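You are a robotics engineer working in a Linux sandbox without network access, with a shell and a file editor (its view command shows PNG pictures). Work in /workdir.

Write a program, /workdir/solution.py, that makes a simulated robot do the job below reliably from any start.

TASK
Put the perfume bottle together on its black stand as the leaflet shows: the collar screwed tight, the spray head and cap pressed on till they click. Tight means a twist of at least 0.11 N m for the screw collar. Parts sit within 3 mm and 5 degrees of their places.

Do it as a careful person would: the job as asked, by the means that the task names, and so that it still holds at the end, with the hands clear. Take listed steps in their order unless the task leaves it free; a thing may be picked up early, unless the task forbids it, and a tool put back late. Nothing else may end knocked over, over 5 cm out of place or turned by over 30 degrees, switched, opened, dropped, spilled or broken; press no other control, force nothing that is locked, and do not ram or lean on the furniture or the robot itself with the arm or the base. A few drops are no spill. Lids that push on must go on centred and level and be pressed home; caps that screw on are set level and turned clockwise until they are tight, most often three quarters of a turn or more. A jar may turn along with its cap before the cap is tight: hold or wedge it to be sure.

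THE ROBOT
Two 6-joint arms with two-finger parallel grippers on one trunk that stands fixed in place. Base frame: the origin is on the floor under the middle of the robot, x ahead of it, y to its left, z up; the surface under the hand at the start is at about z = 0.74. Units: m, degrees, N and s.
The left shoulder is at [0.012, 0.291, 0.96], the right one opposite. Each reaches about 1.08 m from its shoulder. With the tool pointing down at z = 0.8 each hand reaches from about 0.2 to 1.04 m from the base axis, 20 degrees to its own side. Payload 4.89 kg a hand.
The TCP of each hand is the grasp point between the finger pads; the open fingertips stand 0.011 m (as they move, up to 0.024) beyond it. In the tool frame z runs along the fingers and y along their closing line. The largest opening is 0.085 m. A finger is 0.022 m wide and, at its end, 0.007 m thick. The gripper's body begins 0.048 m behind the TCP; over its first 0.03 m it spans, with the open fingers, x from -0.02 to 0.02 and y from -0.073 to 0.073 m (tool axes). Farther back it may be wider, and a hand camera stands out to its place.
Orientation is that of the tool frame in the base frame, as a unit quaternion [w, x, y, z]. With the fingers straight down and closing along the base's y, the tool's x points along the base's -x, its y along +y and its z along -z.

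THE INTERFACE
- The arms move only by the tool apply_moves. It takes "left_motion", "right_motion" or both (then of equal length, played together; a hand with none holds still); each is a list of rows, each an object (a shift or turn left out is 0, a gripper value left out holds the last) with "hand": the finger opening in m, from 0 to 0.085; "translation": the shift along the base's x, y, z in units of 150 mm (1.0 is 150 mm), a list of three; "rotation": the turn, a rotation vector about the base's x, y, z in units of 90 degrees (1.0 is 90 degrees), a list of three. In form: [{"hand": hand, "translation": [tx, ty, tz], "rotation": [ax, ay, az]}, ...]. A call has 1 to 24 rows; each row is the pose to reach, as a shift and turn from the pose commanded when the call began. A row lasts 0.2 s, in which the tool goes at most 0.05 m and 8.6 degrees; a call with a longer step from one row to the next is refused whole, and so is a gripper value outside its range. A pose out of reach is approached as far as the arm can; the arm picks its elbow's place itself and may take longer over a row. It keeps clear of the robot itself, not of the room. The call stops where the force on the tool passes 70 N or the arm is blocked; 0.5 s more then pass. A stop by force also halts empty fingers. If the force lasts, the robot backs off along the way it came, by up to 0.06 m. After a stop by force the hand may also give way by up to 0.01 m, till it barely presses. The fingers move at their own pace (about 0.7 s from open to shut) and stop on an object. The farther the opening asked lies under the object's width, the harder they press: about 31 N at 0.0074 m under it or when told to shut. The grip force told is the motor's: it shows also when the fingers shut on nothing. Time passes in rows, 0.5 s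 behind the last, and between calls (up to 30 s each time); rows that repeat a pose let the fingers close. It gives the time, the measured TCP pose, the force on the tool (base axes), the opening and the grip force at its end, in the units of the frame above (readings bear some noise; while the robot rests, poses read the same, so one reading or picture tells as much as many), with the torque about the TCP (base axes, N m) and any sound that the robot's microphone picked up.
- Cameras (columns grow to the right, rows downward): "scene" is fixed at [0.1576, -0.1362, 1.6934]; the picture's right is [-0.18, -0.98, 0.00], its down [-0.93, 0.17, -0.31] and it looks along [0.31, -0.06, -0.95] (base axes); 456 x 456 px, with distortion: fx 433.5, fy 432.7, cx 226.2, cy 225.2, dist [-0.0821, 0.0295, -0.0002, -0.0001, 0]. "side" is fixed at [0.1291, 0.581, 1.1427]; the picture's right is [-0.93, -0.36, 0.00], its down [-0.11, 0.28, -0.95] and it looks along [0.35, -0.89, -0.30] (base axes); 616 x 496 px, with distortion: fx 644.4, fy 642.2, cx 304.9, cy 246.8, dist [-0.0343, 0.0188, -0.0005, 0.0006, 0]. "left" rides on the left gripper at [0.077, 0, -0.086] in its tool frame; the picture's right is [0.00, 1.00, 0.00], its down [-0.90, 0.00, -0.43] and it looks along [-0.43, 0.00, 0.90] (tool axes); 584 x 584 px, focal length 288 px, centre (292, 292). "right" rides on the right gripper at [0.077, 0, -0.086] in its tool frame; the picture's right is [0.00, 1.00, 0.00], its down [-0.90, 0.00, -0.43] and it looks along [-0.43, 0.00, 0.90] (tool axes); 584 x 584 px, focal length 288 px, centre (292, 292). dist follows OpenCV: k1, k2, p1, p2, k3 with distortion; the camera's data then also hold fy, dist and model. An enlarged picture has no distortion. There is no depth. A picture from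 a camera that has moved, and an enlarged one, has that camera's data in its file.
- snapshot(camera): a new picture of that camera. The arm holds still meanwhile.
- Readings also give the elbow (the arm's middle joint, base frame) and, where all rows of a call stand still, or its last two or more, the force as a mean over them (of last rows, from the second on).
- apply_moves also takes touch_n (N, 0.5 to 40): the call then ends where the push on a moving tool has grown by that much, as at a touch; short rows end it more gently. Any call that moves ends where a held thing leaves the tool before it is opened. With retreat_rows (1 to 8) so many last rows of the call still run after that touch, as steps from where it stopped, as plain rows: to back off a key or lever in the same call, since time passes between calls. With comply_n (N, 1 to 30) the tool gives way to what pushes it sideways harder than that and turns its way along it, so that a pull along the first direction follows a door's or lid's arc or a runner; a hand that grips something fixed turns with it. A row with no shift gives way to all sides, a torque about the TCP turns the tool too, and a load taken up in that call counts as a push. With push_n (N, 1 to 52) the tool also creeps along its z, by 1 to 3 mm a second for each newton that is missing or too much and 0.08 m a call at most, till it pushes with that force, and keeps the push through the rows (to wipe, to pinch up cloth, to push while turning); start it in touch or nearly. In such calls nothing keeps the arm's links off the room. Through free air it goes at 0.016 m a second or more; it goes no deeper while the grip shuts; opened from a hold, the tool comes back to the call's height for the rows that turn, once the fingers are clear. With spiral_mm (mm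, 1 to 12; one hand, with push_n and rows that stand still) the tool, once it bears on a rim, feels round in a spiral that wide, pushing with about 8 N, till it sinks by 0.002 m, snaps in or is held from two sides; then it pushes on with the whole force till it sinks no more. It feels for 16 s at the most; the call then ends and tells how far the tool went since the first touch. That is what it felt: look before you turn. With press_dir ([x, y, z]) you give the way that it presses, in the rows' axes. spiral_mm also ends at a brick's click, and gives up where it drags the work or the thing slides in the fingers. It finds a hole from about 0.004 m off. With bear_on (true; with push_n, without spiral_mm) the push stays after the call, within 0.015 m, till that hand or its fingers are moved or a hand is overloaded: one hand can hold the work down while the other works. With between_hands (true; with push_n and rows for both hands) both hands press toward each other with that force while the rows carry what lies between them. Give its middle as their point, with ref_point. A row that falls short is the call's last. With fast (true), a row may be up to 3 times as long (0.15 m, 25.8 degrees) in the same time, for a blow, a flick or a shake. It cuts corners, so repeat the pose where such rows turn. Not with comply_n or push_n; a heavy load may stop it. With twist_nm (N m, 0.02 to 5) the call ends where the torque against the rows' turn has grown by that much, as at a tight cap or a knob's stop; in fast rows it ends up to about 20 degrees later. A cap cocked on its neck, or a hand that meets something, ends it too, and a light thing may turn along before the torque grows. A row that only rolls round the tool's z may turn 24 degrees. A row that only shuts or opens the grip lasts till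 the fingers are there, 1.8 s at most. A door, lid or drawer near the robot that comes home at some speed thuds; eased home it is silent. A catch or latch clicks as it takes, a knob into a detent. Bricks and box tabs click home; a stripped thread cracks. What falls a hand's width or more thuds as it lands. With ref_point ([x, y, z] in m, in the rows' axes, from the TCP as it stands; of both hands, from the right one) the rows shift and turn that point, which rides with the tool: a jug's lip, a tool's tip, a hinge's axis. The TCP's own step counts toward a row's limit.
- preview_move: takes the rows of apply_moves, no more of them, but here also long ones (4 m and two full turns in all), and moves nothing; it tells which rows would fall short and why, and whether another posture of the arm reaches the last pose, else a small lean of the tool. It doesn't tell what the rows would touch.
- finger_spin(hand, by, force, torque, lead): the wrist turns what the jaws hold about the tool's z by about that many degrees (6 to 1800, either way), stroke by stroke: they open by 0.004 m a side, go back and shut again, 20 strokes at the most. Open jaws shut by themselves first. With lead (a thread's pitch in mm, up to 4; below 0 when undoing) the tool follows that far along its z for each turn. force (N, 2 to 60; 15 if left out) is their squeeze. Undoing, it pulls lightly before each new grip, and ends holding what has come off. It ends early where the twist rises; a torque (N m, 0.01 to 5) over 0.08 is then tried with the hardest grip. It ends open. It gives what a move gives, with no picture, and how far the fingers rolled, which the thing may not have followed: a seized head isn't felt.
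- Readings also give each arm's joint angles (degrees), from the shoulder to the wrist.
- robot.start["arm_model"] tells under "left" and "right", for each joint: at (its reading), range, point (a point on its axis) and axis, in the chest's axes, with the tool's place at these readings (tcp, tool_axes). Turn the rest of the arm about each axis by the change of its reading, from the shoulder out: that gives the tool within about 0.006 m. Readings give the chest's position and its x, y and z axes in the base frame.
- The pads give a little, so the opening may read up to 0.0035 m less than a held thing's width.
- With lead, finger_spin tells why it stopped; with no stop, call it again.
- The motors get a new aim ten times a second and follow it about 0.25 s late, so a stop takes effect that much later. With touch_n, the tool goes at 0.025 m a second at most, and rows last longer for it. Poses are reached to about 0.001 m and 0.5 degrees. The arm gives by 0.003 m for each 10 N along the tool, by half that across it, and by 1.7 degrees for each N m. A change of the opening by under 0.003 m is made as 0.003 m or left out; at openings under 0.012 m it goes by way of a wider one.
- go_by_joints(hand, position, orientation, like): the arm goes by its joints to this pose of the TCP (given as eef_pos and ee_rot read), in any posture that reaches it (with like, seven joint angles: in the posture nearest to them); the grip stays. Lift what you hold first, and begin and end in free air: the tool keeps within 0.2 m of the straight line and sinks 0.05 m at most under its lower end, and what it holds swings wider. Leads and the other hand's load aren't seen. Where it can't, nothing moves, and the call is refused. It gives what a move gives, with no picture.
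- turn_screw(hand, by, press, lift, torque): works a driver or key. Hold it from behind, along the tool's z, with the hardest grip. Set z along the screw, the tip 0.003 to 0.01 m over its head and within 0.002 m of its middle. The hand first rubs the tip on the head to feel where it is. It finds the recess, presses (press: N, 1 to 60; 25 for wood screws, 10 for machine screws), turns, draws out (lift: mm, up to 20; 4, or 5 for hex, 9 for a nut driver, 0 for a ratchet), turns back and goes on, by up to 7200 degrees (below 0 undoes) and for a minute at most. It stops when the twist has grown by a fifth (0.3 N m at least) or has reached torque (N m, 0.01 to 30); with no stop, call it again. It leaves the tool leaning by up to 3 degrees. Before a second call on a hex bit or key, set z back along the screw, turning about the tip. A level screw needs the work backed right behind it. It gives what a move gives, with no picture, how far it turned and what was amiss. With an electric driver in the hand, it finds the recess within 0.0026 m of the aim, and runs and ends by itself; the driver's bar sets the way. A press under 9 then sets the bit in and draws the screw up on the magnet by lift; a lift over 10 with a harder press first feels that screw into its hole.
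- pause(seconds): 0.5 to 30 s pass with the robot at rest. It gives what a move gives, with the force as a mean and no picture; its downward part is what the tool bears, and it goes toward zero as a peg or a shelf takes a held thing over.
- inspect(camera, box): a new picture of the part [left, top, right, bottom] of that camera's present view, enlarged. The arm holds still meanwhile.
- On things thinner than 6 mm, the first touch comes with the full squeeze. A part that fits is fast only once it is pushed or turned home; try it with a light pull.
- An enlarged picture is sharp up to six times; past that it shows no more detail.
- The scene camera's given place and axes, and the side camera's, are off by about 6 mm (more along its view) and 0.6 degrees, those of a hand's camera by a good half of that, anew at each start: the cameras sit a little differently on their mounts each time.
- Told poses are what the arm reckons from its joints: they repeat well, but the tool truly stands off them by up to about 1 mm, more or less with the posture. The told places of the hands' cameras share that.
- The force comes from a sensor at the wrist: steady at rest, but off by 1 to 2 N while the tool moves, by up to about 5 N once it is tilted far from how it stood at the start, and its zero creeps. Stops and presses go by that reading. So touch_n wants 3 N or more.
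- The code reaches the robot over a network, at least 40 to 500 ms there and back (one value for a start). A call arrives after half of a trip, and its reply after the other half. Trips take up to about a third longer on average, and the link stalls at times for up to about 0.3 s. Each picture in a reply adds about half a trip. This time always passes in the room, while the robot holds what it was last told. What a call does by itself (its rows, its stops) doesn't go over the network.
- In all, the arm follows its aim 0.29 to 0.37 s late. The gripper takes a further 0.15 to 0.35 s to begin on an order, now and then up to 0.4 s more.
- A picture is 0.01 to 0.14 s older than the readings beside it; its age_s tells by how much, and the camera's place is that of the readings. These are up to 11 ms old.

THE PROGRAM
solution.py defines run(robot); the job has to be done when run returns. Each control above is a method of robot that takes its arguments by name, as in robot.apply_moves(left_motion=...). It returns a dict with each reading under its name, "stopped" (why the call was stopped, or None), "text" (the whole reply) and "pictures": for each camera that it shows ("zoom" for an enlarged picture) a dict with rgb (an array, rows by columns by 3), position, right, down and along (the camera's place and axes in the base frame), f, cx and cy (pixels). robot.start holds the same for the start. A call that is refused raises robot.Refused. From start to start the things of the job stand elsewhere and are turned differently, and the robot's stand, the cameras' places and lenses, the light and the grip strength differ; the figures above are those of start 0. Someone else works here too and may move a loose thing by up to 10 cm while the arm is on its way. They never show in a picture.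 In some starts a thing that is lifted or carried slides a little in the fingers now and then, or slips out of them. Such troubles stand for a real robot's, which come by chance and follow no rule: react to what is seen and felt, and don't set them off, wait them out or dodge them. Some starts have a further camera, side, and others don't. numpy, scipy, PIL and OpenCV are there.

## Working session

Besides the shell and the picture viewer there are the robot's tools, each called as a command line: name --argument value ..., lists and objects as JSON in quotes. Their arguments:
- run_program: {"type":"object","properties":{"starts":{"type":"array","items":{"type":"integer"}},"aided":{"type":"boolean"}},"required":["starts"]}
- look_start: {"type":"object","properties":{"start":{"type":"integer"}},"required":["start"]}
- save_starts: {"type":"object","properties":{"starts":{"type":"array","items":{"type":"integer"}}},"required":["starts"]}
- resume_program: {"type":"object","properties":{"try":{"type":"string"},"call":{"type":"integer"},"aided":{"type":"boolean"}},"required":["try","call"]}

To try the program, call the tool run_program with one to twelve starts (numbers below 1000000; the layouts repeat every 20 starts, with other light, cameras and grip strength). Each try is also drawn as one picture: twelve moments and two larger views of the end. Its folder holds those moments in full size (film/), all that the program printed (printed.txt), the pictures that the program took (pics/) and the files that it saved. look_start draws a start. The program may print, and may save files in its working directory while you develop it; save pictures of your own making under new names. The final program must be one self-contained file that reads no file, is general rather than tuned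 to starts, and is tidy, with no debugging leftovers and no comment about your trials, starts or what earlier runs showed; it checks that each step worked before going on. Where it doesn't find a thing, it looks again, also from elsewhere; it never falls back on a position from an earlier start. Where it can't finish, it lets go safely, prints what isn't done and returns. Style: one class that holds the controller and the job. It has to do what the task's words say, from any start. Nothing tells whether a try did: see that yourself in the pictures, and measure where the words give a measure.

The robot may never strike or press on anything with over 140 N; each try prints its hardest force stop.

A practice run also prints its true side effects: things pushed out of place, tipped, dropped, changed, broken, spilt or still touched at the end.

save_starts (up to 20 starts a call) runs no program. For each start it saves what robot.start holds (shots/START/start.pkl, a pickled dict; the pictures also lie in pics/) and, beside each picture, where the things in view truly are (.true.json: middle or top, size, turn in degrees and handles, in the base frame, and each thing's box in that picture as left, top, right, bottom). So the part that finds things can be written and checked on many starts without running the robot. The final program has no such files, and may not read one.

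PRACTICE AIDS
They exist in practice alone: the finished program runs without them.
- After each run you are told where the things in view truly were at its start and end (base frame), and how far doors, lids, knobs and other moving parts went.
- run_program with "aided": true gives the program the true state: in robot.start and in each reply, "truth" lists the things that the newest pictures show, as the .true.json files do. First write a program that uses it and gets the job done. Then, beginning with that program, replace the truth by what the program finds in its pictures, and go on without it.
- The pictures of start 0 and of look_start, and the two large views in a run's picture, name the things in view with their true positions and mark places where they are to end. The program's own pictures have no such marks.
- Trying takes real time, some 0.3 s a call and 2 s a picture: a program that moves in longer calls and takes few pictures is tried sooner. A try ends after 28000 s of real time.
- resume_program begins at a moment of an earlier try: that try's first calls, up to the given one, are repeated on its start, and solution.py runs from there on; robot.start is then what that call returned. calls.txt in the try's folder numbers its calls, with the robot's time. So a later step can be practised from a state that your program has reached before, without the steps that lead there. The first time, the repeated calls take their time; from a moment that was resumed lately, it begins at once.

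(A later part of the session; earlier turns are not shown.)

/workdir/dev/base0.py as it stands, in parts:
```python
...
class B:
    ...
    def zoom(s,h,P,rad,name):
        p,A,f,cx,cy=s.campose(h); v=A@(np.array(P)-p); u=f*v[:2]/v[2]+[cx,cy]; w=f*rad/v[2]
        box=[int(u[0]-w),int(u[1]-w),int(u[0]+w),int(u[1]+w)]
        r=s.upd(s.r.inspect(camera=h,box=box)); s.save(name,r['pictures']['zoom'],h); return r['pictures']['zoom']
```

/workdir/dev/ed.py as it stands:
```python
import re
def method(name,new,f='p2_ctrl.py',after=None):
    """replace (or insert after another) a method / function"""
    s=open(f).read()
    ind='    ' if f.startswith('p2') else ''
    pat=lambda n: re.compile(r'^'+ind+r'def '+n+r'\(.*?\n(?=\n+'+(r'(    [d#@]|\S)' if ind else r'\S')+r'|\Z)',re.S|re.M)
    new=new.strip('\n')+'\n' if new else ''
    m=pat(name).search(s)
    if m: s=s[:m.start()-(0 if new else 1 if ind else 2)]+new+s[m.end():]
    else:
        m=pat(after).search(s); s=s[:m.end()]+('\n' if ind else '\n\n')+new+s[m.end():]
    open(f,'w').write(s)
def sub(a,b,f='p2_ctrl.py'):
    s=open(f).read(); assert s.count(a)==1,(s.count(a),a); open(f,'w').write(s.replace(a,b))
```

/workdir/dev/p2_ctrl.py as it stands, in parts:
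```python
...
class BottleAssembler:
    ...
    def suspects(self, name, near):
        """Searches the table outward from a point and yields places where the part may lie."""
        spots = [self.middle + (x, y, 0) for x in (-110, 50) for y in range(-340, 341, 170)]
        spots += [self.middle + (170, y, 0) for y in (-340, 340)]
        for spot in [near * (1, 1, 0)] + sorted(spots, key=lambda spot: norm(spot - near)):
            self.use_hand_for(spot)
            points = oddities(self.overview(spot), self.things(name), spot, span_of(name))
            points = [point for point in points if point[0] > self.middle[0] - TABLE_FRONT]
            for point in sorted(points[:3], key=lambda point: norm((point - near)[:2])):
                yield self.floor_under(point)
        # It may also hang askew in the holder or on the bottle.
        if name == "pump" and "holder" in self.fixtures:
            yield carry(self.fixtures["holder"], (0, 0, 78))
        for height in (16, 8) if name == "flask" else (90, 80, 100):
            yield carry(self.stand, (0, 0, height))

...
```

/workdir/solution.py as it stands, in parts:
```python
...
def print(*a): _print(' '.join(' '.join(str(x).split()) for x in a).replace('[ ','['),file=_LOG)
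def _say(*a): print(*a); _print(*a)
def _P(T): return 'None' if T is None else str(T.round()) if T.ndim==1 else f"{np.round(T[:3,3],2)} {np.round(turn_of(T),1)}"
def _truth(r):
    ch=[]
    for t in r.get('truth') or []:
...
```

```bash
cd /workdir/dev; ./sm 049 | cut -c1-600; ./lg 047_202 464 474 200 | grep -v "match\|fit"
```

```text
049_start205 295 ex0.00/87 ex0.00/80 ex0.00/82 ex0.00/88 ex0.00/70 ex0.00/79 ex0.00/90 ex0.00/71 ex0.00/90 ex0.00/74 ex0.00/88 ex0.00/86 ex0.00/71 ex0.48/88 (true 90) NO rearr:sleeve#160 ex0.49/87 (true 90) NO rearr:sleeve#172 ex0.50/88 (true 90) NO rearr:sleeve#184 ex0.49/90 (true 90) NO rearr:sleeve#196 ex0.52/87 (true 90) NO rearr:sleeve#208 ex0.52/88 (true 90) NO rearr:sleeve#220 ex0.49/88 (true 90) NO rearr:sleeve#232 ex0.52/87 (true 90) NO rearr:sleeve#244 ex0.51/88 (true 90) NO rearr:sleeve#256 ex0.48/88 (true 90) NO rearr:sleeve#268 ex0.52/87 (true 90) NO rearr:sleeve#280 ex0.47/88 (tr
#464 inspect right 
#465 inspect right 
>> measure_load right True collar [-0.37 -0.04 -27.88] [-0.1 0.6 0. ]
#466 ap r n3 t1095.8 [580.2 -9.3 156.5] [0.1 -0.5 -4.4] F [0.3, 0.5, 0.6] Mz -0.01 o 24.6 44  
TRUE collar(580,-10,128,148,-143,0)
#467 ap r n20 t1099.7 [580.4 -9.4 130.4] [0.1 -0.5 -4.4] F [-0.2, 0.7, 0.0] Mz 0.01 o 24.6 44 touch_n=6 stopped in row 17 (right hand): TOUCH
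TRUE seal(579,-10,91,104,-85,5) pump(581,-9,19,122,144,4) collar(580,-9,102,121,-143,0)
GAP collar 8.3 0.3 0.3
#468 ap r n5 t1101.4 [579.4 -9.1 124.7] [0.3 -0.6 -23.9] F [0.0, 1.0, 1.8] Mz 0.01 o 24.6 44 push_n=8 
TRUE seal(579,-9,90,104,-90,9) pump(583,-10,18,122,138,9) collar(579,-9,96,116,-162,1)
GAP collar 2.6 -0.7 0.6
#469 ap r n5 t1103.0 [579.5 -8.8 123.7] [0.2 -0.8 -44. ] F [-2.3, -0.5, 9.1] Mz 0.01 o 24.6 44 push_n=10 
TRUE seal(579,-10,90,103,-100,5) pump(583,-12,18,121,124,8) collar(579,-9,95,115,178,1)
GAP collar 1.6 -0.6 0.9
#470 ap r n5 t1104.7 [580.3 -8.9 123.5] [0.1 -0.4 -64.1] F [-2.0, 1.0, 10.4] Mz 0.02 o 24.6 44 push_n=12 
TRUE seal(579,-9,90,103,-108,4) pump(582,-12,17,121,107,7) collar(580,-9,95,115,158,2)
GAP collar 1.4 0.2 0.8
#471 ap r n5 t1106.3 [580.5 -8.7 123.2] [0.3 -0.3 -84. ] F [-2.7, -1.3, 10.6] Mz 0.03 o 24.6 44 push_n=13 
TRUE seal(580,-9,91,102,-111,3) pump(580,-11,17,120,91,6) collar(580,-9,94,115,139,3)
GAP collar 1.1 0.4 1.0
#472 ap r n5 t1108.0 [580.5 -8.6 123.2] [0.4 -0.3 -103.9] F [-2.6, -1.0, 13.0] Mz 0.01 o 24.6 44 push_n=14 
TRUE seal(580,-9,91,102,-113,3) pump(579,-11,17,120,77,6) collar(580,-9,94,115,119,3)
>> put collar None 
#473 ap r n1 t1109.8 [580.4 -8.7 123. ] [0.4 -0.3 -103.9] F [0.0, 0.2, 0.6] Mz 0.01 o 33.1 0  
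TRUE seal(579,-9,91,102,-113,1) pump(579,-9,18,120,75,1) collar(579,-9,94,113,119,0)
#474 ap r n3 t1111.0 [580.8 -8.8 161.7] [0.4 -0.3 -103.9] F [0.8, 0.4, -0.4] Mz 0.0 o 33.1 0  
```

```bash
cd /workdir/dev; cat > /tmp/e.py <<'EOF'
from ed import *
sub('''        spots += [self.middle + (170, y, 0) for y in (-340, 340)]
''','','p2_ctrl.py')
EOF
PYTHONPATH=. python /tmp/e.py; ./mk final; awk 'length>100' ../solution.py; grep -n "print\|_G\b\|_tb\|_P(\|truth\|open(" ../solution.py; grep -n "#" ../solution.py | cut -c1-130; python - <<'EOF'
import ast,re
s=open('/workdir/solution.py').read(); t=ast.parse(s)
for n in ast.walk(t):
    if isinstance(n,(ast.FunctionDef,ast.ClassDef)) and len(re.findall(r'\b'+n.name+r'\b',s))<2: print('unused',n.name)
for n in t.body:
    if isinstance(n,ast.Assign) and len(re.findall(r'\b'+n.targets[0].id+r'\b',s))<2: print('unused',n.targets[0].id)
EOF
cp ../solution.py final_050.py; diff final_045.py final_050.py | grep -c '^[<>]'
```

```text
1303 ../solution.py
1296:                print(f"Stopped: {trouble}.")
1299:            print(f"Not done: {', '.join(missing)}.")
20:# Oblongs: how much longer than wide each half is, and the radius where the corners begin to round.
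23:# Each thing is made of sections (radius, height) swept round a circle, a square or an oblong.
24:# A third figure marks a corner that does not show as a clean edge.
57:# Height of each part's foot over the table in the finished bottle, in the leaflet's order.
61:# Parts that are the same either way up.
64:# Lowest and highest hue, saturation and brightness of the parts.
71:# The hand's pose, the part's width between the pads and the opening on the way in.
471:    # It may be propped up on something, and its two ends look much alike.
604:# tray: where the part waits; rest: its foot's height there; tips and width: the fingertips'
605:# height over its foot and its width there; onto: the part that guides it; proud: how far over
606:# its seat it stops before it is screwed or pressed.
619:# What the trays have under some of the parts.
645:    # Moving
748:    # What is known of the table
776:    # Seeing
912:            # It may have fallen back into its place, the pump perhaps only as far as its shoulder.
940:        # It may also hang askew in the holder or on the bottle.
1025:    # Picking up
1124:    # Fitting
1157:        # Turned anticlockwise on its thread, the collar would take the stand along.
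1202:                # It has caught part of the way down: ease it back before going on.
1220:            # The click comes a little before the part is fully home.
1229:            # Tips that stand a little apart keep the small head level.
1241:    # The job
1253:                    # Let go on the stem's tip, it could spring off.
1269:        # The trays now show how far off the scene camera was.
unused run
unused __init__
24
```

run_program --starts '[123,124,125,126,127,128,129,130,132,133,138,142]'

```text
start 123: the program ran to its end; ended at 623 s after 304 calls; force stops 0; side effects: none; picture: runs/050_start123/film.png
truly, at the start (base frame, m): perfume stand middle [0.501, -0.077, 0.75], turned -96.0 degrees; glass flask middle [0.421, 0.177, 0.788], turned -88.0 degrees; lacquer sleeve middle [0.499, 0.179, 0.774], turned -88.0 degrees; square shoulder plate middle [0.526, -0.238, 0.756], turned -83.0 degrees; neck seal middle [0.423, 0.082, 0.752], turned -88.0 degrees; pump with its dip tube middle [0.501, 0.084, 0.801], turned -88.0 degrees; neck band middle [0.439, -0.351, 0.747], turned 2.0 degrees; screw collar middle [0.443, -0.237, 0.754], turned -83.0 degrees; spray head middle [0.45, -0.291, 0.75], turned -83.0 degrees; round perfume cap middle [0.537, -0.323, 0.764], turned -83.0 degrees; trim tray middle [0.491, -0.281, 0.747], turned -83.0 degrees; perfume leaflet middle [0.695, -0.004, 0.873], turned -90.0 degrees; bottle tray middle [0.46, 0.133, 0.787], turned -88.0 degrees; blue lead middle [0.61, -0.678, 0.742]; blue plug middle [0.713, -0.637, 0.745], turned -86.0 degrees; purple pyjama top middle [0.878, -0.442, 0.784], its own corners (two of the hem, then the upper outer ends) [[0.971, -0.428, 0.743], [0.869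, -0.462, 0.742], [0.95, -0.308, 0.752], [0.95, -0.497, 0.741]], the middle of its top edge [0.766, -0.418, 0.744], 12% lying open
truly, at the end (base frame, m): perfume stand middle [0.502, -0.077, 0.75], turned -97.0 degrees; glass flask middle [0.502, -0.077, 0.792], turned -97.0 degrees; lacquer sleeve middle [0.502, -0.077, 0.79], turned -97.0 degrees; square shoulder plate middle [0.502, -0.077, 0.822], turned -97.0 degrees; neck seal middle [0.502, -0.077, 0.836], turned -99.0 degrees; pump with its dip tube middle [0.503, -0.076, 0.809], turned -104.0 degrees; neck band middle [0.503, -0.076, 0.831], turned 177.0 degrees; screw collar middle [0.502, -0.077, 0.837], turned -101.0 degrees; spray head middle [0.503, -0.076, 0.86], turned -97.0 degrees; round perfume cap middle [0.502, -0.077, 0.855], turned -97.0 degrees; bottle tray middle [0.46, 0.133, 0.787], turned -88.0 degrees; trim tray middle [0.491, -0.281, 0.747], turned -83.0 degrees; blue lead middle [0.61, -0.678, 0.742]; blue plug middle [0.713, -0.637, 0.745], turned -86.0 degrees; blue plug middle [0.716, -0.705, 0.744], turned -86.0 degrees

start 124: the program ran to its end; ended at 564 s after 293 calls; force stops 0; side effects: none; picture: runs/050_start124/film.png
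truly, at the start (base frame, m): perfume stand middle [0.585, -0.082, 0.75], turned -62.0 degrees; glass flask middle [0.53, 0.226, 0.788], turned -82.0 degrees; lacquer sleeve middle [0.607, 0.237, 0.774], turned -82.0 degrees; square shoulder plate middle [0.595, -0.212, 0.756], turned -94.0 degrees; neck seal middle [0.543, 0.132, 0.752], turned -82.0 degrees; pump with its dip tube middle [0.621, 0.143, 0.801], turned -82.0 degrees; neck band middle [0.508, -0.299, 0.747], turned -94.0 degrees; screw collar middle [0.514, -0.194, 0.754], turned -94.0 degrees; spray head middle [0.509, -0.249, 0.75], turned -94.0 degrees; round perfume cap middle [0.588, -0.298, 0.764], turned -94.0 degrees; bottle tray middle [0.574, 0.187, 0.787], turned -82.0 degrees; trim tray middle [0.552, -0.247, 0.747], turned -94.0 degrees; perfume leaflet middle [0.783, -0.057, 0.873], turned -91.0 degrees; purple pyjama top middle [0.935, -0.445, 0.784], its own corners (two of the hem, then the upper outer ends) [[1.029, -0.438, 0.743], [0.924, -0.464, 0.742], [1.016, -0.317, 0.752], [1.003, -0.505, 0.741]], the middle of its top edge [0.825, -0.413, 0.744], 12% lying open
truly, at the end (base frame, m): perfume stand middle [0.585, -0.082, 0.75], turned -62.0 degrees; glass flask middle [0.585, -0.082, 0.792], turned -62.0 degrees; lacquer sleeve middle [0.585, -0.082, 0.79], turned -63.0 degrees; square shoulder plate middle [0.586, -0.082, 0.822], turned -62.0 degrees; neck seal middle [0.586, -0.082, 0.836], turned -68.0 degrees; pump with its dip tube middle [0.586, -0.082, 0.809], turned -72.0 degrees; neck band middle [0.585, -0.082, 0.831], turned 27.0 degrees; screw collar middle [0.585, -0.082, 0.837], turned -90.0 degrees; spray head middle [0.586, -0.082, 0.86], turned -33.0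 degrees; round perfume cap middle [0.585, -0.082, 0.855], turned -63.0 degrees; trim tray middle [0.552, -0.247, 0.747], turned -94.0 degrees; bottle tray middle [0.574, 0.187, 0.787], turned -82.0 degrees; blue lead middle [0.651, -0.661, 0.742]; blue plug middle [0.756, -0.627, 0.745], turned -90.0 degrees

start 125: the program ran to its end; ended at 543 s after 283 calls; force stops 0; side effects: none; picture: runs/050_start125/film.png
truly, at the start (base frame, m): perfume stand middle [0.611, 0.069, 0.75], turned -97.0 degrees; glass flask middle [0.541, 0.295, 0.788], turned -76.0 degrees; lacquer sleeve middle [0.616, 0.314, 0.774], turned -76.0 degrees; square shoulder plate middle [0.659, -0.107, 0.756], turned -84.0 degrees; neck seal middle [0.564, 0.203, 0.752], turned -76.0 degrees; pump with its dip tube middle [0.64, 0.222, 0.801], turned -76.0 degrees; neck band middle [0.608, -0.312, 0.743], turned -37.0 degrees; screw collar middle [0.576, -0.104, 0.754], turned -84.0 degrees; spray head middle [0.582, -0.158, 0.75], turned -84.0 degrees; round perfume cap middle [0.669, -0.192, 0.764], turned -84.0 degrees; trim tray middle [0.624, -0.149, 0.747], turned -84.0 degrees; bottle tray middle [0.589, 0.261, 0.787], turned -76.0 degrees; perfume leaflet middle [0.836, 0.09, 0.873], turned -86.0 degrees; blue lead middle [0.766, -0.55, 0.742]; blue plug middle [0.867, -0.506, 0.745], turned -84.0 degrees
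truly, at the end (base frame, m): perfume stand middle [0.611, 0.07, 0.75], turned -99.0 degrees; glass flask middle [0.611, 0.07, 0.792], turned -100.0 degrees; lacquer sleeve middle [0.611, 0.07, 0.79], turned -100.0 degrees; square shoulder plate middle [0.611, 0.07, 0.822], turned -100.0 degrees; neck seal middle [0.611, 0.07, 0.836], turned -102.0 degrees; pump with its dip tube middle [0.611, 0.07, 0.809], turned -103.0 degrees; neck band middle [0.612, 0.07, 0.831], turned -53.0 degrees; screw collar middle [0.611, 0.07, 0.837], turned -108.0 degrees; spray head middle [0.611, 0.07, 0.86], turned -98.0 degrees; round perfume cap middle [0.611, 0.07, 0.855], turned -99.0 degrees; bottle tray middle [0.589, 0.261, 0.787], turned -76.0 degrees; trim tray middle [0.624, -0.149, 0.747], turned -84.0 degrees; blue lead middle [0.766, -0.55, 0.742]; blue plug middle [0.867, -0.506, 0.745], turned -84.0 degrees; blue plug middle [0.873, -0.573, 0.744], turned -84.0 degrees

start 126: the program ran to its end; ended at 592 s after 297 calls; force stops 0; side effects: none; picture: runs/050_start126/film.png
truly, at the start (base frame, m): perfume stand middle [0.536, 0.056, 0.75], turned -66.0 degrees; glass flask middle [0.421, 0.288, 0.788], turned -80.0 degrees; lacquer sleeve middle [0.498, 0.301, 0.774], turned -80.0 degrees; square shoulder plate middle [0.555, -0.098, 0.756], turned -83.0 degrees; neck seal middle [0.437, 0.194, 0.752], turned -80.0 degrees; pump with its dip tube middle [0.514, 0.207, 0.801], turned -80.0 degrees; neck band middle [0.492, -0.303, 0.743], turned 55.0 degrees; screw collar middle [0.472, -0.096, 0.754], turned -83.0 degrees; spray head middle [0.478, -0.15, 0.75], turned -83.0 degrees; round perfume cap middle [0.565, -0.183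, 0.764], turned -83.0 degrees; perfume leaflet middle [0.709, 0.2, 0.873], turned -84.0 degrees; trim tray middle [0.519, -0.141, 0.747], turned -83.0 degrees; bottle tray middle [0.466, 0.25, 0.787], turned -80.0 degrees
truly, at the end (base frame, m): perfume stand middle [0.536, 0.056, 0.75], turned -70.0 degrees; glass flask middle [0.537, 0.056, 0.792], turned -70.0 degrees; lacquer sleeve middle [0.537, 0.056, 0.79], turned -70.0 degrees; square shoulder plate middle [0.536, 0.056, 0.822], turned -70.0 degrees; neck seal middle [0.537, 0.056, 0.836], turned -100.0 degrees; pump with its dip tube middle [0.537, 0.056, 0.809], turned -72.0 degrees; neck band middle [0.537, 0.056, 0.831], turned 73.0 degrees; screw collar middle [0.537, 0.056, 0.837], turned -83.0 degrees; spray head middle [0.537, 0.056, 0.86], turned -71.0 degrees; round perfume cap middle [0.537, 0.056, 0.855], turned -70.0 degrees; bottle tray middle [0.466, 0.25, 0.787], turned -80.0 degrees; trim tray middle [0.519, -0.141, 0.747], turned -83.0 degrees; blue lead middle [0.646, -0.544, 0.742]; blue plug middle [0.747, -0.5, 0.745], turned -85.0 degrees; perfume leaflet middle [0.709, 0.2, 0.873], turned -84.0 degrees; blue plug middle [0.752, -0.568, 0.744], turned -85.0 degrees

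start 127: the program ran to its end; ended at 600 s after 281 calls; force stops 0; side effects: none; picture: runs/050_start127/film.png
truly, at the start (base frame, m): perfume stand middle [0.512, 0.025, 0.75], turned -114.0 degrees; glass flask middle [0.481, 0.294, 0.788], turned -83.0 degrees; lacquer sleeve middle [0.559, 0.303, 0.774], turned -83.0 degrees; square shoulder plate middle [0.566, -0.112, 0.756], turned -85.0 degrees; neck seal middle [0.492, 0.199, 0.752], turned -83.0 degrees; pump with its dip tube middle [0.57, 0.209, 0.801], turned -83.0 degrees; neck band middle [0.495, -0.212, 0.747], turned -85.0 degrees; screw collar middle [0.483, -0.108, 0.754], turned -85.0 degrees; spray head middle [0.488, -0.163, 0.75], turned -85.0 degrees; round perfume cap middle [0.574, -0.198, 0.764], turned -85.0 degrees; bottle tray middle [0.524, 0.253, 0.787], turned -83.0 degrees; trim tray middle [0.529, -0.154, 0.747], turned -85.0 degrees; perfume leaflet middle [0.759, 0.062, 0.873], turned -85.0 degrees; purple pyjama top middle [0.945, -0.3, 0.784], its own corners (two of the hem, then the upper outer ends) [[1.038, -0.284, 0.743], [0.936, -0.32, 0.742], [1.014, -0.164, 0.752], [1.019, -0.353, 0.741]], the middle of its top edge [0.832, -0.278, 0.744], 12% lying open
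truly, at the end (base frame, m): perfume stand middle [0.512, 0.025, 0.75], turned -115.0 degrees; glass flask middle [0.513, 0.025, 0.792], turned -115.0 degrees; lacquer sleeve middle [0.512, 0.025, 0.79], turned -115.0 degrees; square shoulder plate middle [0.513, 0.025, 0.822], turned -115.0 degrees; neck seal middle [0.513, 0.025, 0.836], turned -118.0 degrees; pump with its dip tube middle [0.513, 0.025, 0.809], turned -124.0 degrees; neck band middle [0.513, 0.025, 0.831], turned -25.0 degrees; screw collar middle [0.513, 0.025, 0.837], turned -142.0 degrees; spray head middle [0.513, 0.025, 0.86], turned -115.0 degrees; round perfume cap middle [0.513, 0.025, 0.855], turned -115.0 degrees; bottle tray middle [0.524, 0.253, 0.787], turned -83.0 degrees; trim tray middle [0.529, -0.154, 0.747], turned -85.0 degrees; blue lead middle [0.683, -0.542, 0.742]; blue plug middle [0.784, -0.499, 0.745], turned -85.0 degrees; blue plug middle [0.789, -0.566, 0.744], turned -85.0 degrees

start 128: the program ran to its end; ended at 605 s after 290 calls; force stops 0; side effects: none; picture: runs/050_start128/film.png
truly, at the start (base frame, m): perfume stand middle [0.611, -0.001, 0.75], turned -58.0 degrees; glass flask middle [0.505, 0.299, 0.788], turned -86.0 degrees; lacquer sleeve middle [0.583, 0.304, 0.774], turned -86.0 degrees; square shoulder plate middle [0.617, -0.148, 0.756], turned -84.0 degrees; neck seal middle [0.511, 0.205, 0.752], turned -86.0 degrees; pump with its dip tube middle [0.589, 0.209, 0.801], turned -86.0 degrees; neck band middle [0.547, -0.249, 0.747], turned -84.0 degrees; screw collar middle [0.534, -0.144, 0.754], turned -84.0 degrees; spray head middle [0.54, -0.199, 0.75], turned -84.0 degrees; round perfume cap middle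 [0.626, -0.234, 0.764], turned -84.0 degrees; bottle tray middle [0.546, 0.257, 0.787], turned -86.0 degrees; perfume leaflet middle [0.79, 0.098, 0.873], turned -81.0 degrees; trim tray middle [0.581, -0.19, 0.747], turned -84.0 degrees
truly, at the end (base frame, m): perfume stand middle [0.611, -0.001, 0.75], turned -59.0 degrees; glass flask middle [0.612, -0.001, 0.792], turned -59.0 degrees; lacquer sleeve middle [0.611, -0.001, 0.79], turned -59.0 degrees; square shoulder plate middle [0.611, -0.001, 0.822], turned -58.0 degrees; neck seal middle [0.612, 0.0, 0.836], turned -63.0 degrees; pump with its dip tube middle [0.612, -0.001, 0.809], turned -67.0 degrees; neck band middle [0.612, 0.0, 0.831], turned -13.0 degrees; screw collar middle [0.612, -0.001, 0.837], turned -53.0 degrees; spray head middle [0.612, -0.001, 0.86], turned -57.0 degrees; round perfume cap middle [0.612, -0.001, 0.855], turned -70.0 degrees; bottle tray middle [0.546, 0.257, 0.787], turned -86.0 degrees; trim tray middle [0.581, -0.19, 0.747], turned -84.0 degrees; blue lead middle [0.744, -0.578, 0.742]; blue plug middle [0.844, -0.531, 0.745], turned -83.0 degrees

start 129: the program ran to its end; ended at 662 s after 287 calls; force stops 0; side effects: none; picture: runs/050_start129/film.png
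truly, at the start (base frame, m): perfume stand middle [0.544, 0.048, 0.75], turned -70.0 degrees; glass flask middle [0.486, 0.254, 0.788], turned -92.0 degrees; lacquer sleeve middle [0.564, 0.251, 0.774], turned -92.0 degrees; square shoulder plate middle [0.54, -0.163, 0.756], turned -97.0 degrees; neck seal middle [0.482, 0.159, 0.752], turned -92.0 degrees; pump with its dip tube middle [0.56, 0.156, 0.801], turned -92.0 degrees; neck band middle [0.448, -0.353, 0.743], turned 8.0 degrees; screw collar middle [0.46, -0.141, 0.754], turned -97.0 degrees; spray head middle [0.453, -0.196, 0.75], turned -97.0 degrees; round perfume cap middle [0.53, -0.248, 0.764], turned -97.0 degrees; bottle tray middle [0.522, 0.207, 0.787], turned -92.0 degrees; purple pyjama top middle [0.879, -0.401, 0.784], its own corners (two of the hem, then the upper outer ends) [[0.973, -0.398, 0.743], [0.868, -0.42, 0.742], [0.967, -0.277, 0.752], [0.945, -0.465, 0.741]], the middle of its top edge [0.771, -0.364, 0.744], 12% lying open; perfume leaflet middle [0.742, 0.016, 0.873], turned -93.0 degrees; trim tray middle [0.496, -0.196, 0.747], turned -97.0 degrees; blue plug middle [0.692, -0.575, 0.745], turned -93.0 degrees; lit mirror middle [0.816, -0.588, 0.845], turned -93.0 degrees
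truly, at the end (base frame, m): perfume stand middle [0.545, 0.049, 0.75], turned -75.0 degrees; glass flask middle [0.546, 0.05, 0.792], turned -75.0 degrees; lacquer sleeve middle [0.546, 0.05, 0.79], turned -75.0 degrees; square shoulder plate middle [0.545, 0.05, 0.822], turned -76.0 degrees; neck seal middle [0.546, 0.05, 0.836], turned -79.0 degrees; pump with its dip tube middle [0.545, 0.05, 0.809], turned -87.0 degrees; neck band middle [0.546, 0.05, 0.831], turned 30.0 degrees; screw collar middle [0.546, 0.05, 0.837], turned -81.0 degrees; spray head middle [0.545, 0.05, 0.86], turned -73.0 degrees; round perfume cap middle [0.546, 0.05, 0.855], turned -77.0 degrees; blue lead middle [0.586, -0.604, 0.742]; trim tray middle [0.496, -0.196, 0.747], turned -97.0 degrees; bottle tray middle [0.522, 0.207, 0.787], turned -92.0 degrees; blue plug middle [0.692, -0.575, 0.745], turned -93.0 degrees; blue plug middle [0.687, -0.643, 0.744], turned -93.0 degrees; lit mirror middle [0.816, -0.588, 0.845], turned -93.0 degrees

start 130: the program ran to its end; ended at 576 s after 296 calls; force stops 0; side effects: none; picture: runs/050_start130/film.png
truly, at the start (base frame, m): perfume stand middle [0.586, -0.084, 0.75], turned -75.0 degrees; glass flask middle [0.513, 0.173, 0.788], turned -86.0 degrees; lacquer sleeve middle [0.591, 0.179, 0.774], turned -86.0 degrees; square shoulder plate middle [0.598, -0.234, 0.756], turned -98.0 degrees; neck seal middle [0.52, 0.078, 0.752], turned -86.0 degrees; pump with its dip tube middle [0.598, 0.084, 0.801], turned -86.0 degrees; neck band middle [0.53, -0.425, 0.743], turned -81.0 degrees; screw collar middle [0.518, -0.211, 0.754], turned -98.0 degrees; spray head middle [0.511, -0.266, 0.75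], turned -98.0 degrees; round perfume cap middle [0.587, -0.319, 0.764], turned -98.0 degrees; perfume leaflet middle [0.778, -0.007, 0.873], turned -91.0 degrees; bottle tray middle [0.554, 0.131, 0.787], turned -86.0 degrees; trim tray middle [0.553, -0.266, 0.747], turned -98.0 degrees; purple pyjama top middle [0.924, -0.459, 0.784], its own corners (two of the hem, then the upper outer ends) [[1.018, -0.452, 0.743], [0.913, -0.477, 0.742], [1.006, -0.331, 0.752], [0.992, -0.519, 0.741]], the middle of its top edge [0.814, -0.425, 0.744], 12% lying open; blue plug middle [0.744, -0.64, 0.745], turned -91.0 degrees; lit mirror middle [0.868, -0.647, 0.845], turned -91.0 degrees
truly, at the end (base frame, m): perfume stand middle [0.587, -0.083, 0.75], turned -75.0 degrees; glass flask middle [0.587, -0.083, 0.792], turned -75.0 degrees; lacquer sleeve middle [0.587, -0.083, 0.79], turned -75.0 degrees; square shoulder plate middle [0.587, -0.083, 0.822], turned -75.0 degrees; neck seal middle [0.587, -0.083, 0.836], turned -81.0 degrees; pump with its dip tube middle [0.587, -0.083, 0.809], turned -87.0 degrees; neck band middle [0.588, -0.083, 0.831], turned -58.0 degrees; screw collar middle [0.587, -0.083, 0.837], turned -110.0 degrees; spray head middle [0.587, -0.083, 0.86], turned -76.0 degrees; round perfume cap middle [0.587, -0.083, 0.855], turned -72.0 degrees; blue lead middle [0.638, -0.672, 0.742]; bottle tray middle [0.554, 0.131, 0.787], turned -86.0 degrees; trim tray middle [0.553, -0.266, 0.747], turned -98.0 degrees; blue plug middle [0.744, -0.64, 0.745], turned -91.0 degrees; blue plug middle [0.742, -0.708, 0.744], turned -91.0 degrees; lit mirror middle [0.868, -0.647, 0.845], turned -91.0 degrees

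start 132: the program ran to its end; ended at 704 s after 312 calls; force stops 0; side effects: none; picture: runs/050_start132/film.png
truly, at the start (base frame, m): perfume stand middle [0.484, 0.005, 0.75], turned -115.0 degrees; glass flask middle [0.397, 0.275, 0.788], turned -90.0 degrees; lacquer sleeve middle [0.475, 0.275, 0.774], turned -90.0 degrees; square shoulder plate middle [0.47, -0.157, 0.756], turned -103.0 degrees; neck seal middle [0.398, 0.18, 0.752], turned -90.0 degrees; pump with its dip tube middle [0.476, 0.18, 0.801], turned -90.0 degrees; neck band middle [0.387, -0.242, 0.747], turned -33.0 degrees; screw collar middle [0.392, -0.127, 0.754], turned -103.0 degrees; spray head middle [0.38, -0.181, 0.75], turned -103.0 degrees; round perfume cap middle [0.451, -0.241, 0.764], turned -103.0 degrees; trim tray middle [0.423, -0.185, 0.747], turned -103.0 degrees; perfume leaflet middle [0.662, 0.028, 0.873], turned -90.0 degrees; bottle tray middle [0.436, 0.23, 0.787], turned -90.0 degrees; purple pyjama top middle [0.818, -0.382, 0.784], its own corners (two of the hem, then the upper outer ends) [[0.912, -0.373, 0.743], [0.808, -0.401, 0.742], [0.898, -0.253, 0.752], [0.887, -0.441, 0.741]], the middle of its top edge [0.708, -0.35, 0.744], 12% lying open
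truly, at the end (base frame, m): perfume stand middle [0.484, 0.005, 0.75], turned -121.0 degrees; glass flask middle [0.484, 0.006, 0.792], turned -121.0 degrees; lacquer sleeve middle [0.484, 0.005, 0.79], turned -121.0 degrees; square shoulder plate middle [0.484, 0.006, 0.822], turned -120.0 degrees; neck seal middle [0.484, 0.005, 0.836], turned -154.0 degrees; pump with its dip tube middle [0.484, 0.006, 0.809], turned -129.0 degrees; neck band middle [0.485, 0.005, 0.831], turned -130.0 degrees; screw collar middle [0.484, 0.006, 0.837], turned -149.0 degrees; spray head middle [0.484, 0.006, 0.86], turned -120.0 degrees; round perfume cap middle [0.484, 0.006, 0.855], turned -120.0 degrees; trim tray middle [0.423, -0.185, 0.747], turned -103.0 degrees; bottle tray middle [0.436, 0.23, 0.787], turned -90.0 degrees; blue lead middle [0.536, -0.6, 0.742]; blue plug middle [0.641, -0.566, 0.745], turned -90.0 degrees; blue plug middle [0.64, -0.634, 0.744], turned -90.0 degrees

start 133: the program ran to its end; ended at 551 s after 279 calls; force stops 0; side effects: none; picture: runs/050_start133/film.png
truly, at the start (base frame, m): perfume stand middle [0.518, -0.019, 0.75], turned -91.0 degrees; glass flask middle [0.535, 0.227, 0.788], turned -95.0 degrees; lacquer sleeve middle [0.613, 0.22, 0.774], turned -95.0 degrees; square shoulder plate middle [0.554, -0.155, 0.756], turned -99.0 degrees; neck seal middle [0.527, 0.132, 0.752], turned -95.0 degrees; pump with its dip tube middle [0.605, 0.126, 0.801], turned -95.0 degrees; neck band middle [0.445, -0.329, 0.743], turned 155.0 degrees; screw collar middle [0.475, -0.13, 0.754], turned -99.0 degrees; spray head middle [0.466, -0.184, 0.75], turned -99.0 degrees; round perfume cap middle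 [0.54, -0.24, 0.764], turned -99.0 degrees; bottle tray middle [0.569, 0.179, 0.787], turned -95.0 degrees; purple pyjama top middle [0.869, -0.435, 0.784], its own corners (two of the hem, then the upper outer ends) [[0.963, -0.437, 0.743], [0.856, -0.452, 0.742], [0.962, -0.315, 0.752], [0.93, -0.501, 0.741]], the middle of its top edge [0.762, -0.391, 0.744], 12% lying open; perfume leaflet middle [0.757, -0.007, 0.873], turned -95.0 degrees; trim tray middle [0.508, -0.186, 0.747], turned -99.0 degrees; lit mirror middle [0.796, -0.618, 0.845], turned -96.0 degrees; blue plug middle [0.672, -0.598, 0.745], turned -96.0 degrees
truly, at the end (base frame, m): perfume stand middle [0.519, -0.018, 0.75], turned -95.0 degrees; glass flask middle [0.519, -0.018, 0.792], turned -95.0 degrees; lacquer sleeve middle [0.519, -0.018, 0.79], turned -95.0 degrees; square shoulder plate middle [0.519, -0.018, 0.822], turned -94.0 degrees; neck seal middle [0.519, -0.018, 0.836], turned -99.0 degrees; pump with its dip tube middle [0.52, -0.018, 0.809], turned -103.0 degrees; neck band middle [0.519, -0.017, 0.831], turned 159.0 degrees; screw collar middle [0.519, -0.018, 0.837], turned -99.0 degrees; spray head middle [0.52, -0.018, 0.86], turned -95.0 degrees; round perfume cap middle [0.519, -0.018, 0.855], turned -95.0 degrees; blue lead middle [0.564, -0.621, 0.742]; blue plug middle [0.672, -0.598, 0.745], turned -96.0 degrees; trim tray middle [0.508, -0.186, 0.747], turned -99.0 degrees; bottle tray middle [0.569, 0.179, 0.787], turned -95.0 degrees; blue plug middle [0.664, -0.666, 0.744], turned -96.0 degrees; lit mirror middle [0.796, -0.618, 0.845], turned -96.0 degrees

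start 138: the program ran to its end; ended at 589 s after 288 calls; force stops 0; side effects: none; picture: runs/050_start138/film.png
truly, at the start (base frame, m): perfume stand middle [0.407, 0.065, 0.75], turned -70.0 degrees; glass flask middle [0.401, 0.279, 0.788], turned -91.0 degrees; lacquer sleeve middle [0.479, 0.278, 0.774], turned -91.0 degrees; square shoulder plate middle [0.463, -0.143, 0.756], turned -86.0 degrees; neck seal middle [0.4, 0.184, 0.752], turned -91.0 degrees; pump with its dip tube middle [0.478, 0.183, 0.801], turned -91.0 degrees; neck band middle [0.417, -0.345, 0.743], turned -109.0 degrees; screw collar middle [0.38, -0.138, 0.754], turned -86.0 degrees; spray head middle [0.384, -0.192, 0.75], turned -86.0 degrees; round perfume cap middle [0.469, -0.229, 0.764], turned -86.0 degrees; purple pyjama top middle [0.814, -0.365, 0.784], its own corners (two of the hem, then the upper outer ends) [[0.908, -0.356, 0.743], [0.804, -0.384, 0.742], [0.894, -0.236, 0.752], [0.883, -0.424, 0.741]], the middle of its top edge [0.704, -0.334, 0.744], 12% lying open; perfume leaflet middle [0.65, 0.03, 0.873], turned -90.0 degrees; bottle tray middle [0.439, 0.233, 0.787], turned -91.0 degrees; trim tray middle [0.426, -0.184, 0.747], turned -86.0 degrees; lit mirror middle [0.762, -0.555, 0.845], turned -90.0 degrees; blue plug middle [0.638, -0.55, 0.745], turned -90.0 degrees
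truly, at the end (base frame, m): perfume stand middle [0.407, 0.066, 0.75], turned -73.0 degrees; glass flask middle [0.408, 0.066, 0.792], turned -73.0 degrees; lacquer sleeve middle [0.408, 0.066, 0.79], turned -73.0 degrees; square shoulder plate middle [0.407, 0.066, 0.822], turned -73.0 degrees; neck seal middle [0.408, 0.066, 0.836], turned -78.0 degrees; pump with its dip tube middle [0.408, 0.067, 0.809], turned -82.0 degrees; neck band middle [0.408, 0.066, 0.831], turned -96.0 degrees; screw collar middle [0.408, 0.066, 0.837], turned -119.0 degrees; spray head middle [0.408, 0.067, 0.86], turned -71.0 degrees; round perfume cap middle [0.408, 0.066, 0.855], turned -71.0 degrees; blue lead middle [0.533, -0.585, 0.742]; trim tray middle [0.426, -0.184, 0.747], turned -86.0 degrees; bottle tray middle [0.439, 0.233, 0.787], turned -91.0 degrees; blue plug middle [0.638, -0.55, 0.745], turned -90.0 degrees; blue plug middle [0.637, -0.618, 0.744], turned -90.0 degrees

start 142: the program ran to its end; ended at 593 s after 289 calls; force stops 0; side effects: none; picture: runs/050_start142/film.png
truly, at the start (base frame, m): perfume stand middle [0.579, -0.009, 0.75], turned -94.0 degrees; glass flask middle [0.563, 0.274, 0.788], turned -100.0 degrees; lacquer sleeve middle [0.64, 0.26, 0.774], turned -100.0 degrees; square shoulder plate middle [0.642, -0.129, 0.756], turned -88.0 degrees; neck seal middle [0.546, 0.18, 0.752], turned -100.0 degrees; pump with its dip tube middle [0.623, 0.166, 0.801], turned -100.0 degrees; neck band middle [0.545, -0.326, 0.743], turned -171.0 degrees; screw collar middle [0.56, -0.12, 0.754], turned -88.0 degrees; spray head middle [0.562, -0.175, 0.75], turned -88.0 degrees; round perfume cap middle [0.645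, -0.215, 0.764], turned -88.0 degrees; bottle tray middle [0.593, 0.223, 0.787], turned -100.0 degrees; trim tray middle [0.604, -0.169, 0.747], turned -88.0 degrees; perfume leaflet middle [0.815, 0.079, 0.873], turned -87.0 degrees
truly, at the end (base frame, m): perfume stand middle [0.579, -0.008, 0.75], turned -96.0 degrees; glass flask middle [0.579, -0.008, 0.792], turned -96.0 degrees; lacquer sleeve middle [0.579, -0.008, 0.79], turned -96.0 degrees; square shoulder plate middle [0.579, -0.008, 0.822], turned -97.0 degrees; neck seal middle [0.58, -0.008, 0.836], turned -100.0 degrees; pump with its dip tube middle [0.58, -0.008, 0.809], turned -71.0 degrees; neck band middle [0.58, -0.008, 0.831], turned -178.0 degrees; screw collar middle [0.579, -0.008, 0.837], turned -100.0 degrees; spray head middle [0.58, -0.008, 0.86], turned -98.0 degrees; round perfume cap middle [0.579, -0.008, 0.855], turned -100.0 degrees; blue lead middle [0.715, -0.573, 0.742]; bottle tray middle [0.593, 0.223, 0.787], turned -100.0 degrees; trim tray middle [0.604, -0.169, 0.747], turned -88.0 degrees; blue plug middle [0.818, -0.536, 0.745], turned -88.0 degrees
```

```bash
cd /workdir/runs; cat 050_*/printed.txt | wc -c; cmp ../solution.py ../dev/final_050.py && cmp ../solution.py 050_start123/solution.py && echo same; for d in 050_*; do echo $d $(ls $d/pics/*zoom.png | wc -l) $(ls $d/pics/*zoom.png | sed 's/.*\///; s/_zoom.png//' | awk '{printf "%d ", $1-p; p=$1}'); done; python - <<'EOF'
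import glob,cv2,numpy as np
ims=[]
for d in sorted(glob.glob('/workdir/runs/050_*')):
    im=cv2.resize(cv2.imread(sorted(glob.glob(d+'/pics/*zoom.png'))[-1]),(220,220),interpolation=cv2.INTER_AREA); cv2.putText(im,d[-3:],(3,18),0,0.6,(0,255,255),2); ims.append(im)
cv2.imwrite('/tmp/end.png',np.vstack([np.hstack(ims[:6]),np.hstack(ims[6:])]))
EOF
```

```text
0
same
050_start123 72 4 3 2 3 2 4 6 2 3 3 2 4 3 3 6 5 1 8 4 2 6 5 2 9 5 3 5 5 1 7 5 2 6 4 1 10 3 2 6 4 1 9 4 3 5 4 1 7 36 14 2 15 3 3 3 6 4 1 6 4 2 5 4 1 11 3 2 6 4 1 6 11
050_start124 68 4 3 2 3 2 4 6 2 3 3 2 4 3 3 6 5 1 7 4 3 6 5 1 9 5 2 6 5 1 7 5 2 6 4 1 7 4 2 5 5 1 8 5 2 6 4 1 9 37 22 3 5 4 1 7 3 2 5 4 2 10 4 2 5 4 1 8 13
050_start125 69 4 2 3 3 2 4 6 2 3 3 2 4 3 3 6 5 1 7 4 3 6 5 1 9 5 3 5 5 1 7 5 2 6 4 1 7 3 3 5 5 1 8 5 2 5 5 1 7 36 14 2 2 6 4 1 7 3 2 5 4 1 10 4 2 5 4 1 7 12
050_start126 69 4 3 2 3 2 4 6 2 3 3 2 4 3 3 6 5 1 8 4 2 7 4 1 16 5 2 6 5 1 7 5 2 6 4 1 8 4 2 5 5 1 8 5 2 5 5 1 7 36 20 3 2 5 4 1 7 3 2 5 5 1 13 3 2 5 5 1 6 11
050_start127 68 4 3 2 3 2 4 6 2 3 3 2 4 3 3 6 5 2 8 3 3 6 5 2 9 5 3 5 5 1 7 5 2 6 4 1 7 3 3 5 5 1 8 5 2 6 4 1 8 36 15 2 6 4 1 7 3 2 5 4 1 11 4 2 5 4 1 7 9
050_start128 71 4 2 3 3 2 4 6 2 3 3 2 4 3 3 6 5 2 8 3 3 7 5 1 9 5 2 6 5 1 7 5 2 6 4 1 7 4 2 6 4 1 8 5 2 4 2 2 5 5 1 7 35 16 3 5 4 1 7 3 2 5 5 1 12 3 2 5 4 2 7 10
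050_start129 69 4 3 2 3 2 4 6 2 3 3 2 4 3 3 6 5 2 8 3 3 7 5 1 9 5 2 6 5 1 7 5 2 6 4 1 7 4 2 6 4 1 8 5 2 6 4 1 8 36 16 2 2 5 5 1 7 4 2 5 4 1 11 3 3 5 4 1 7 11
050_start130 69 5 3 2 3 2 4 6 2 3 3 2 4 3 3 6 5 1 8 3 3 6 4 2 9 5 3 5 5 1 7 5 2 6 4 1 7 4 2 5 5 1 8 5 2 5 5 1 9 36 24 3 2 5 4 1 7 3 2 5 5 1 12 3 2 5 4 1 7 11
050_start132 76 4 3 2 3 2 4 6 2 3 3 2 4 3 3 6 7 3 4 4 2 4 4 6 5 1 7 4 2 6 4 1 9 5 2 6 4 1 7 5 2 5 5 1 6 4 2 5 5 1 8 4 3 5 4 1 8 35 16 2 6 4 1 6 4 2 5 4 1 13 3 2 6 4 1 6 11
050_start133 68 4 2 3 3 2 4 6 2 3 3 2 4 3 3 6 5 1 7 4 3 6 5 1 9 5 3 5 5 1 7 5 2 6 4 1 7 4 2 6 4 1 8 5 2 6 4 1 7 36 13 2 5 5 1 6 4 2 5 4 1 10 3 2 6 4 1 6 12
050_start138 69 4 3 2 3 2 4 6 2 3 3 2 4 3 3 6 5 1 8 4 2 7 4 2 9 5 3 5 5 1 7 5 2 6 4 1 7 3 3 5 5 1 8 5 2 5 5 1 7 37 16 2 2 6 4 1 6 4 2 5 4 1 12 4 2 5 4 1 8 12
050_start142 69 4 3 2 3 2 4 6 2 3 3 2 4 3 3 6 5 1 8 4 2 6 5 2 9 5 3 5 5 1 13 5 2 5 5 1 7 3 3 5 5 1 8 5 2 5 5 1 6 36 14 2 3 5 4 1 8 3 2 5 5 1 11 3 2 5 4 1 7 12
```

View /tmp/end.png

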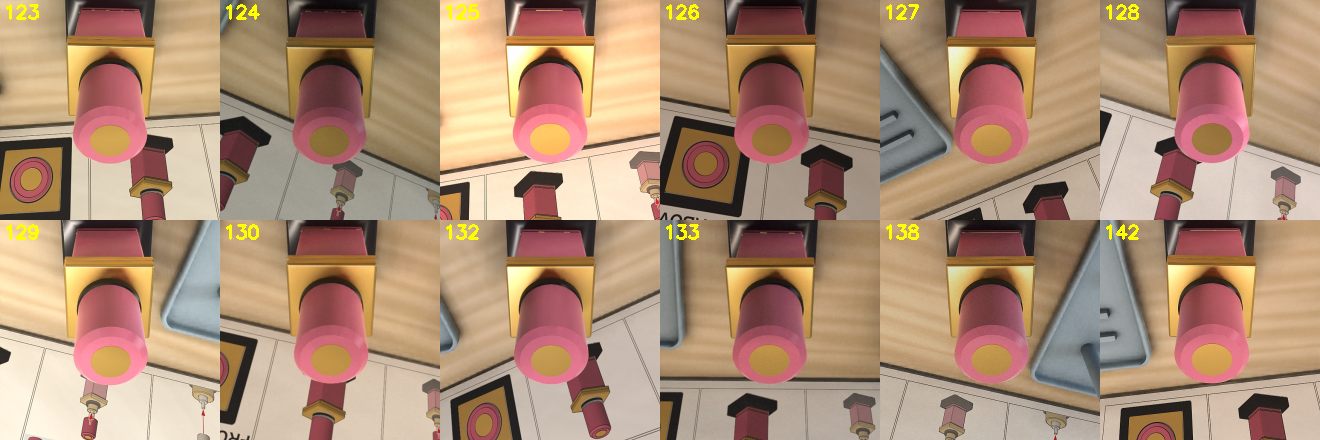

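```bash
cd /workdir/runs; python - <<'EOF'
import glob,cv2,numpy as np
rows=[]
for s,a in ((132,13),(123,50),(128,43)):
    fs=sorted(glob.glob(f'050_start{s}/pics/*zoom.png'))[a:a+10]; ims=[]
    for f in fs:
        im=cv2.resize(cv2.imread(f),(150,150),interpolation=cv2.INTER_AREA); cv2.putText(im,f"{s}:{f.split('/')[-1][:3]}",(3,15),0,0.5,(0,255,255),2); ims.append(im)
    rows.append(np.hstack(ims))
cv2.imwrite('/tmp/x.png',np.vstack(rows))
EOF
```

```text
(no output)
```

View /tmp/x.png

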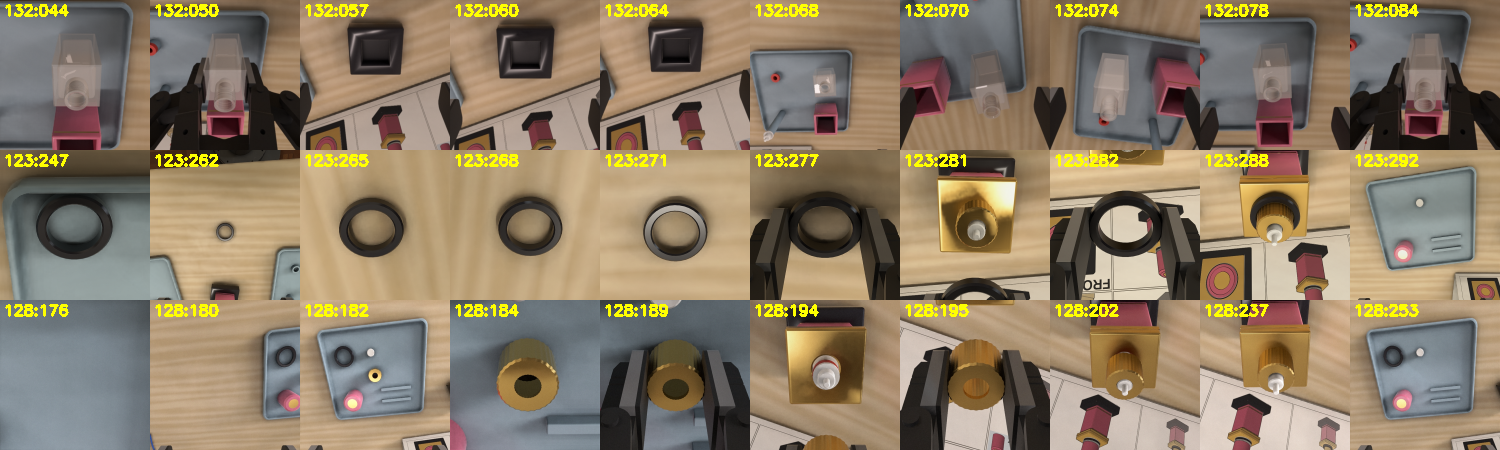

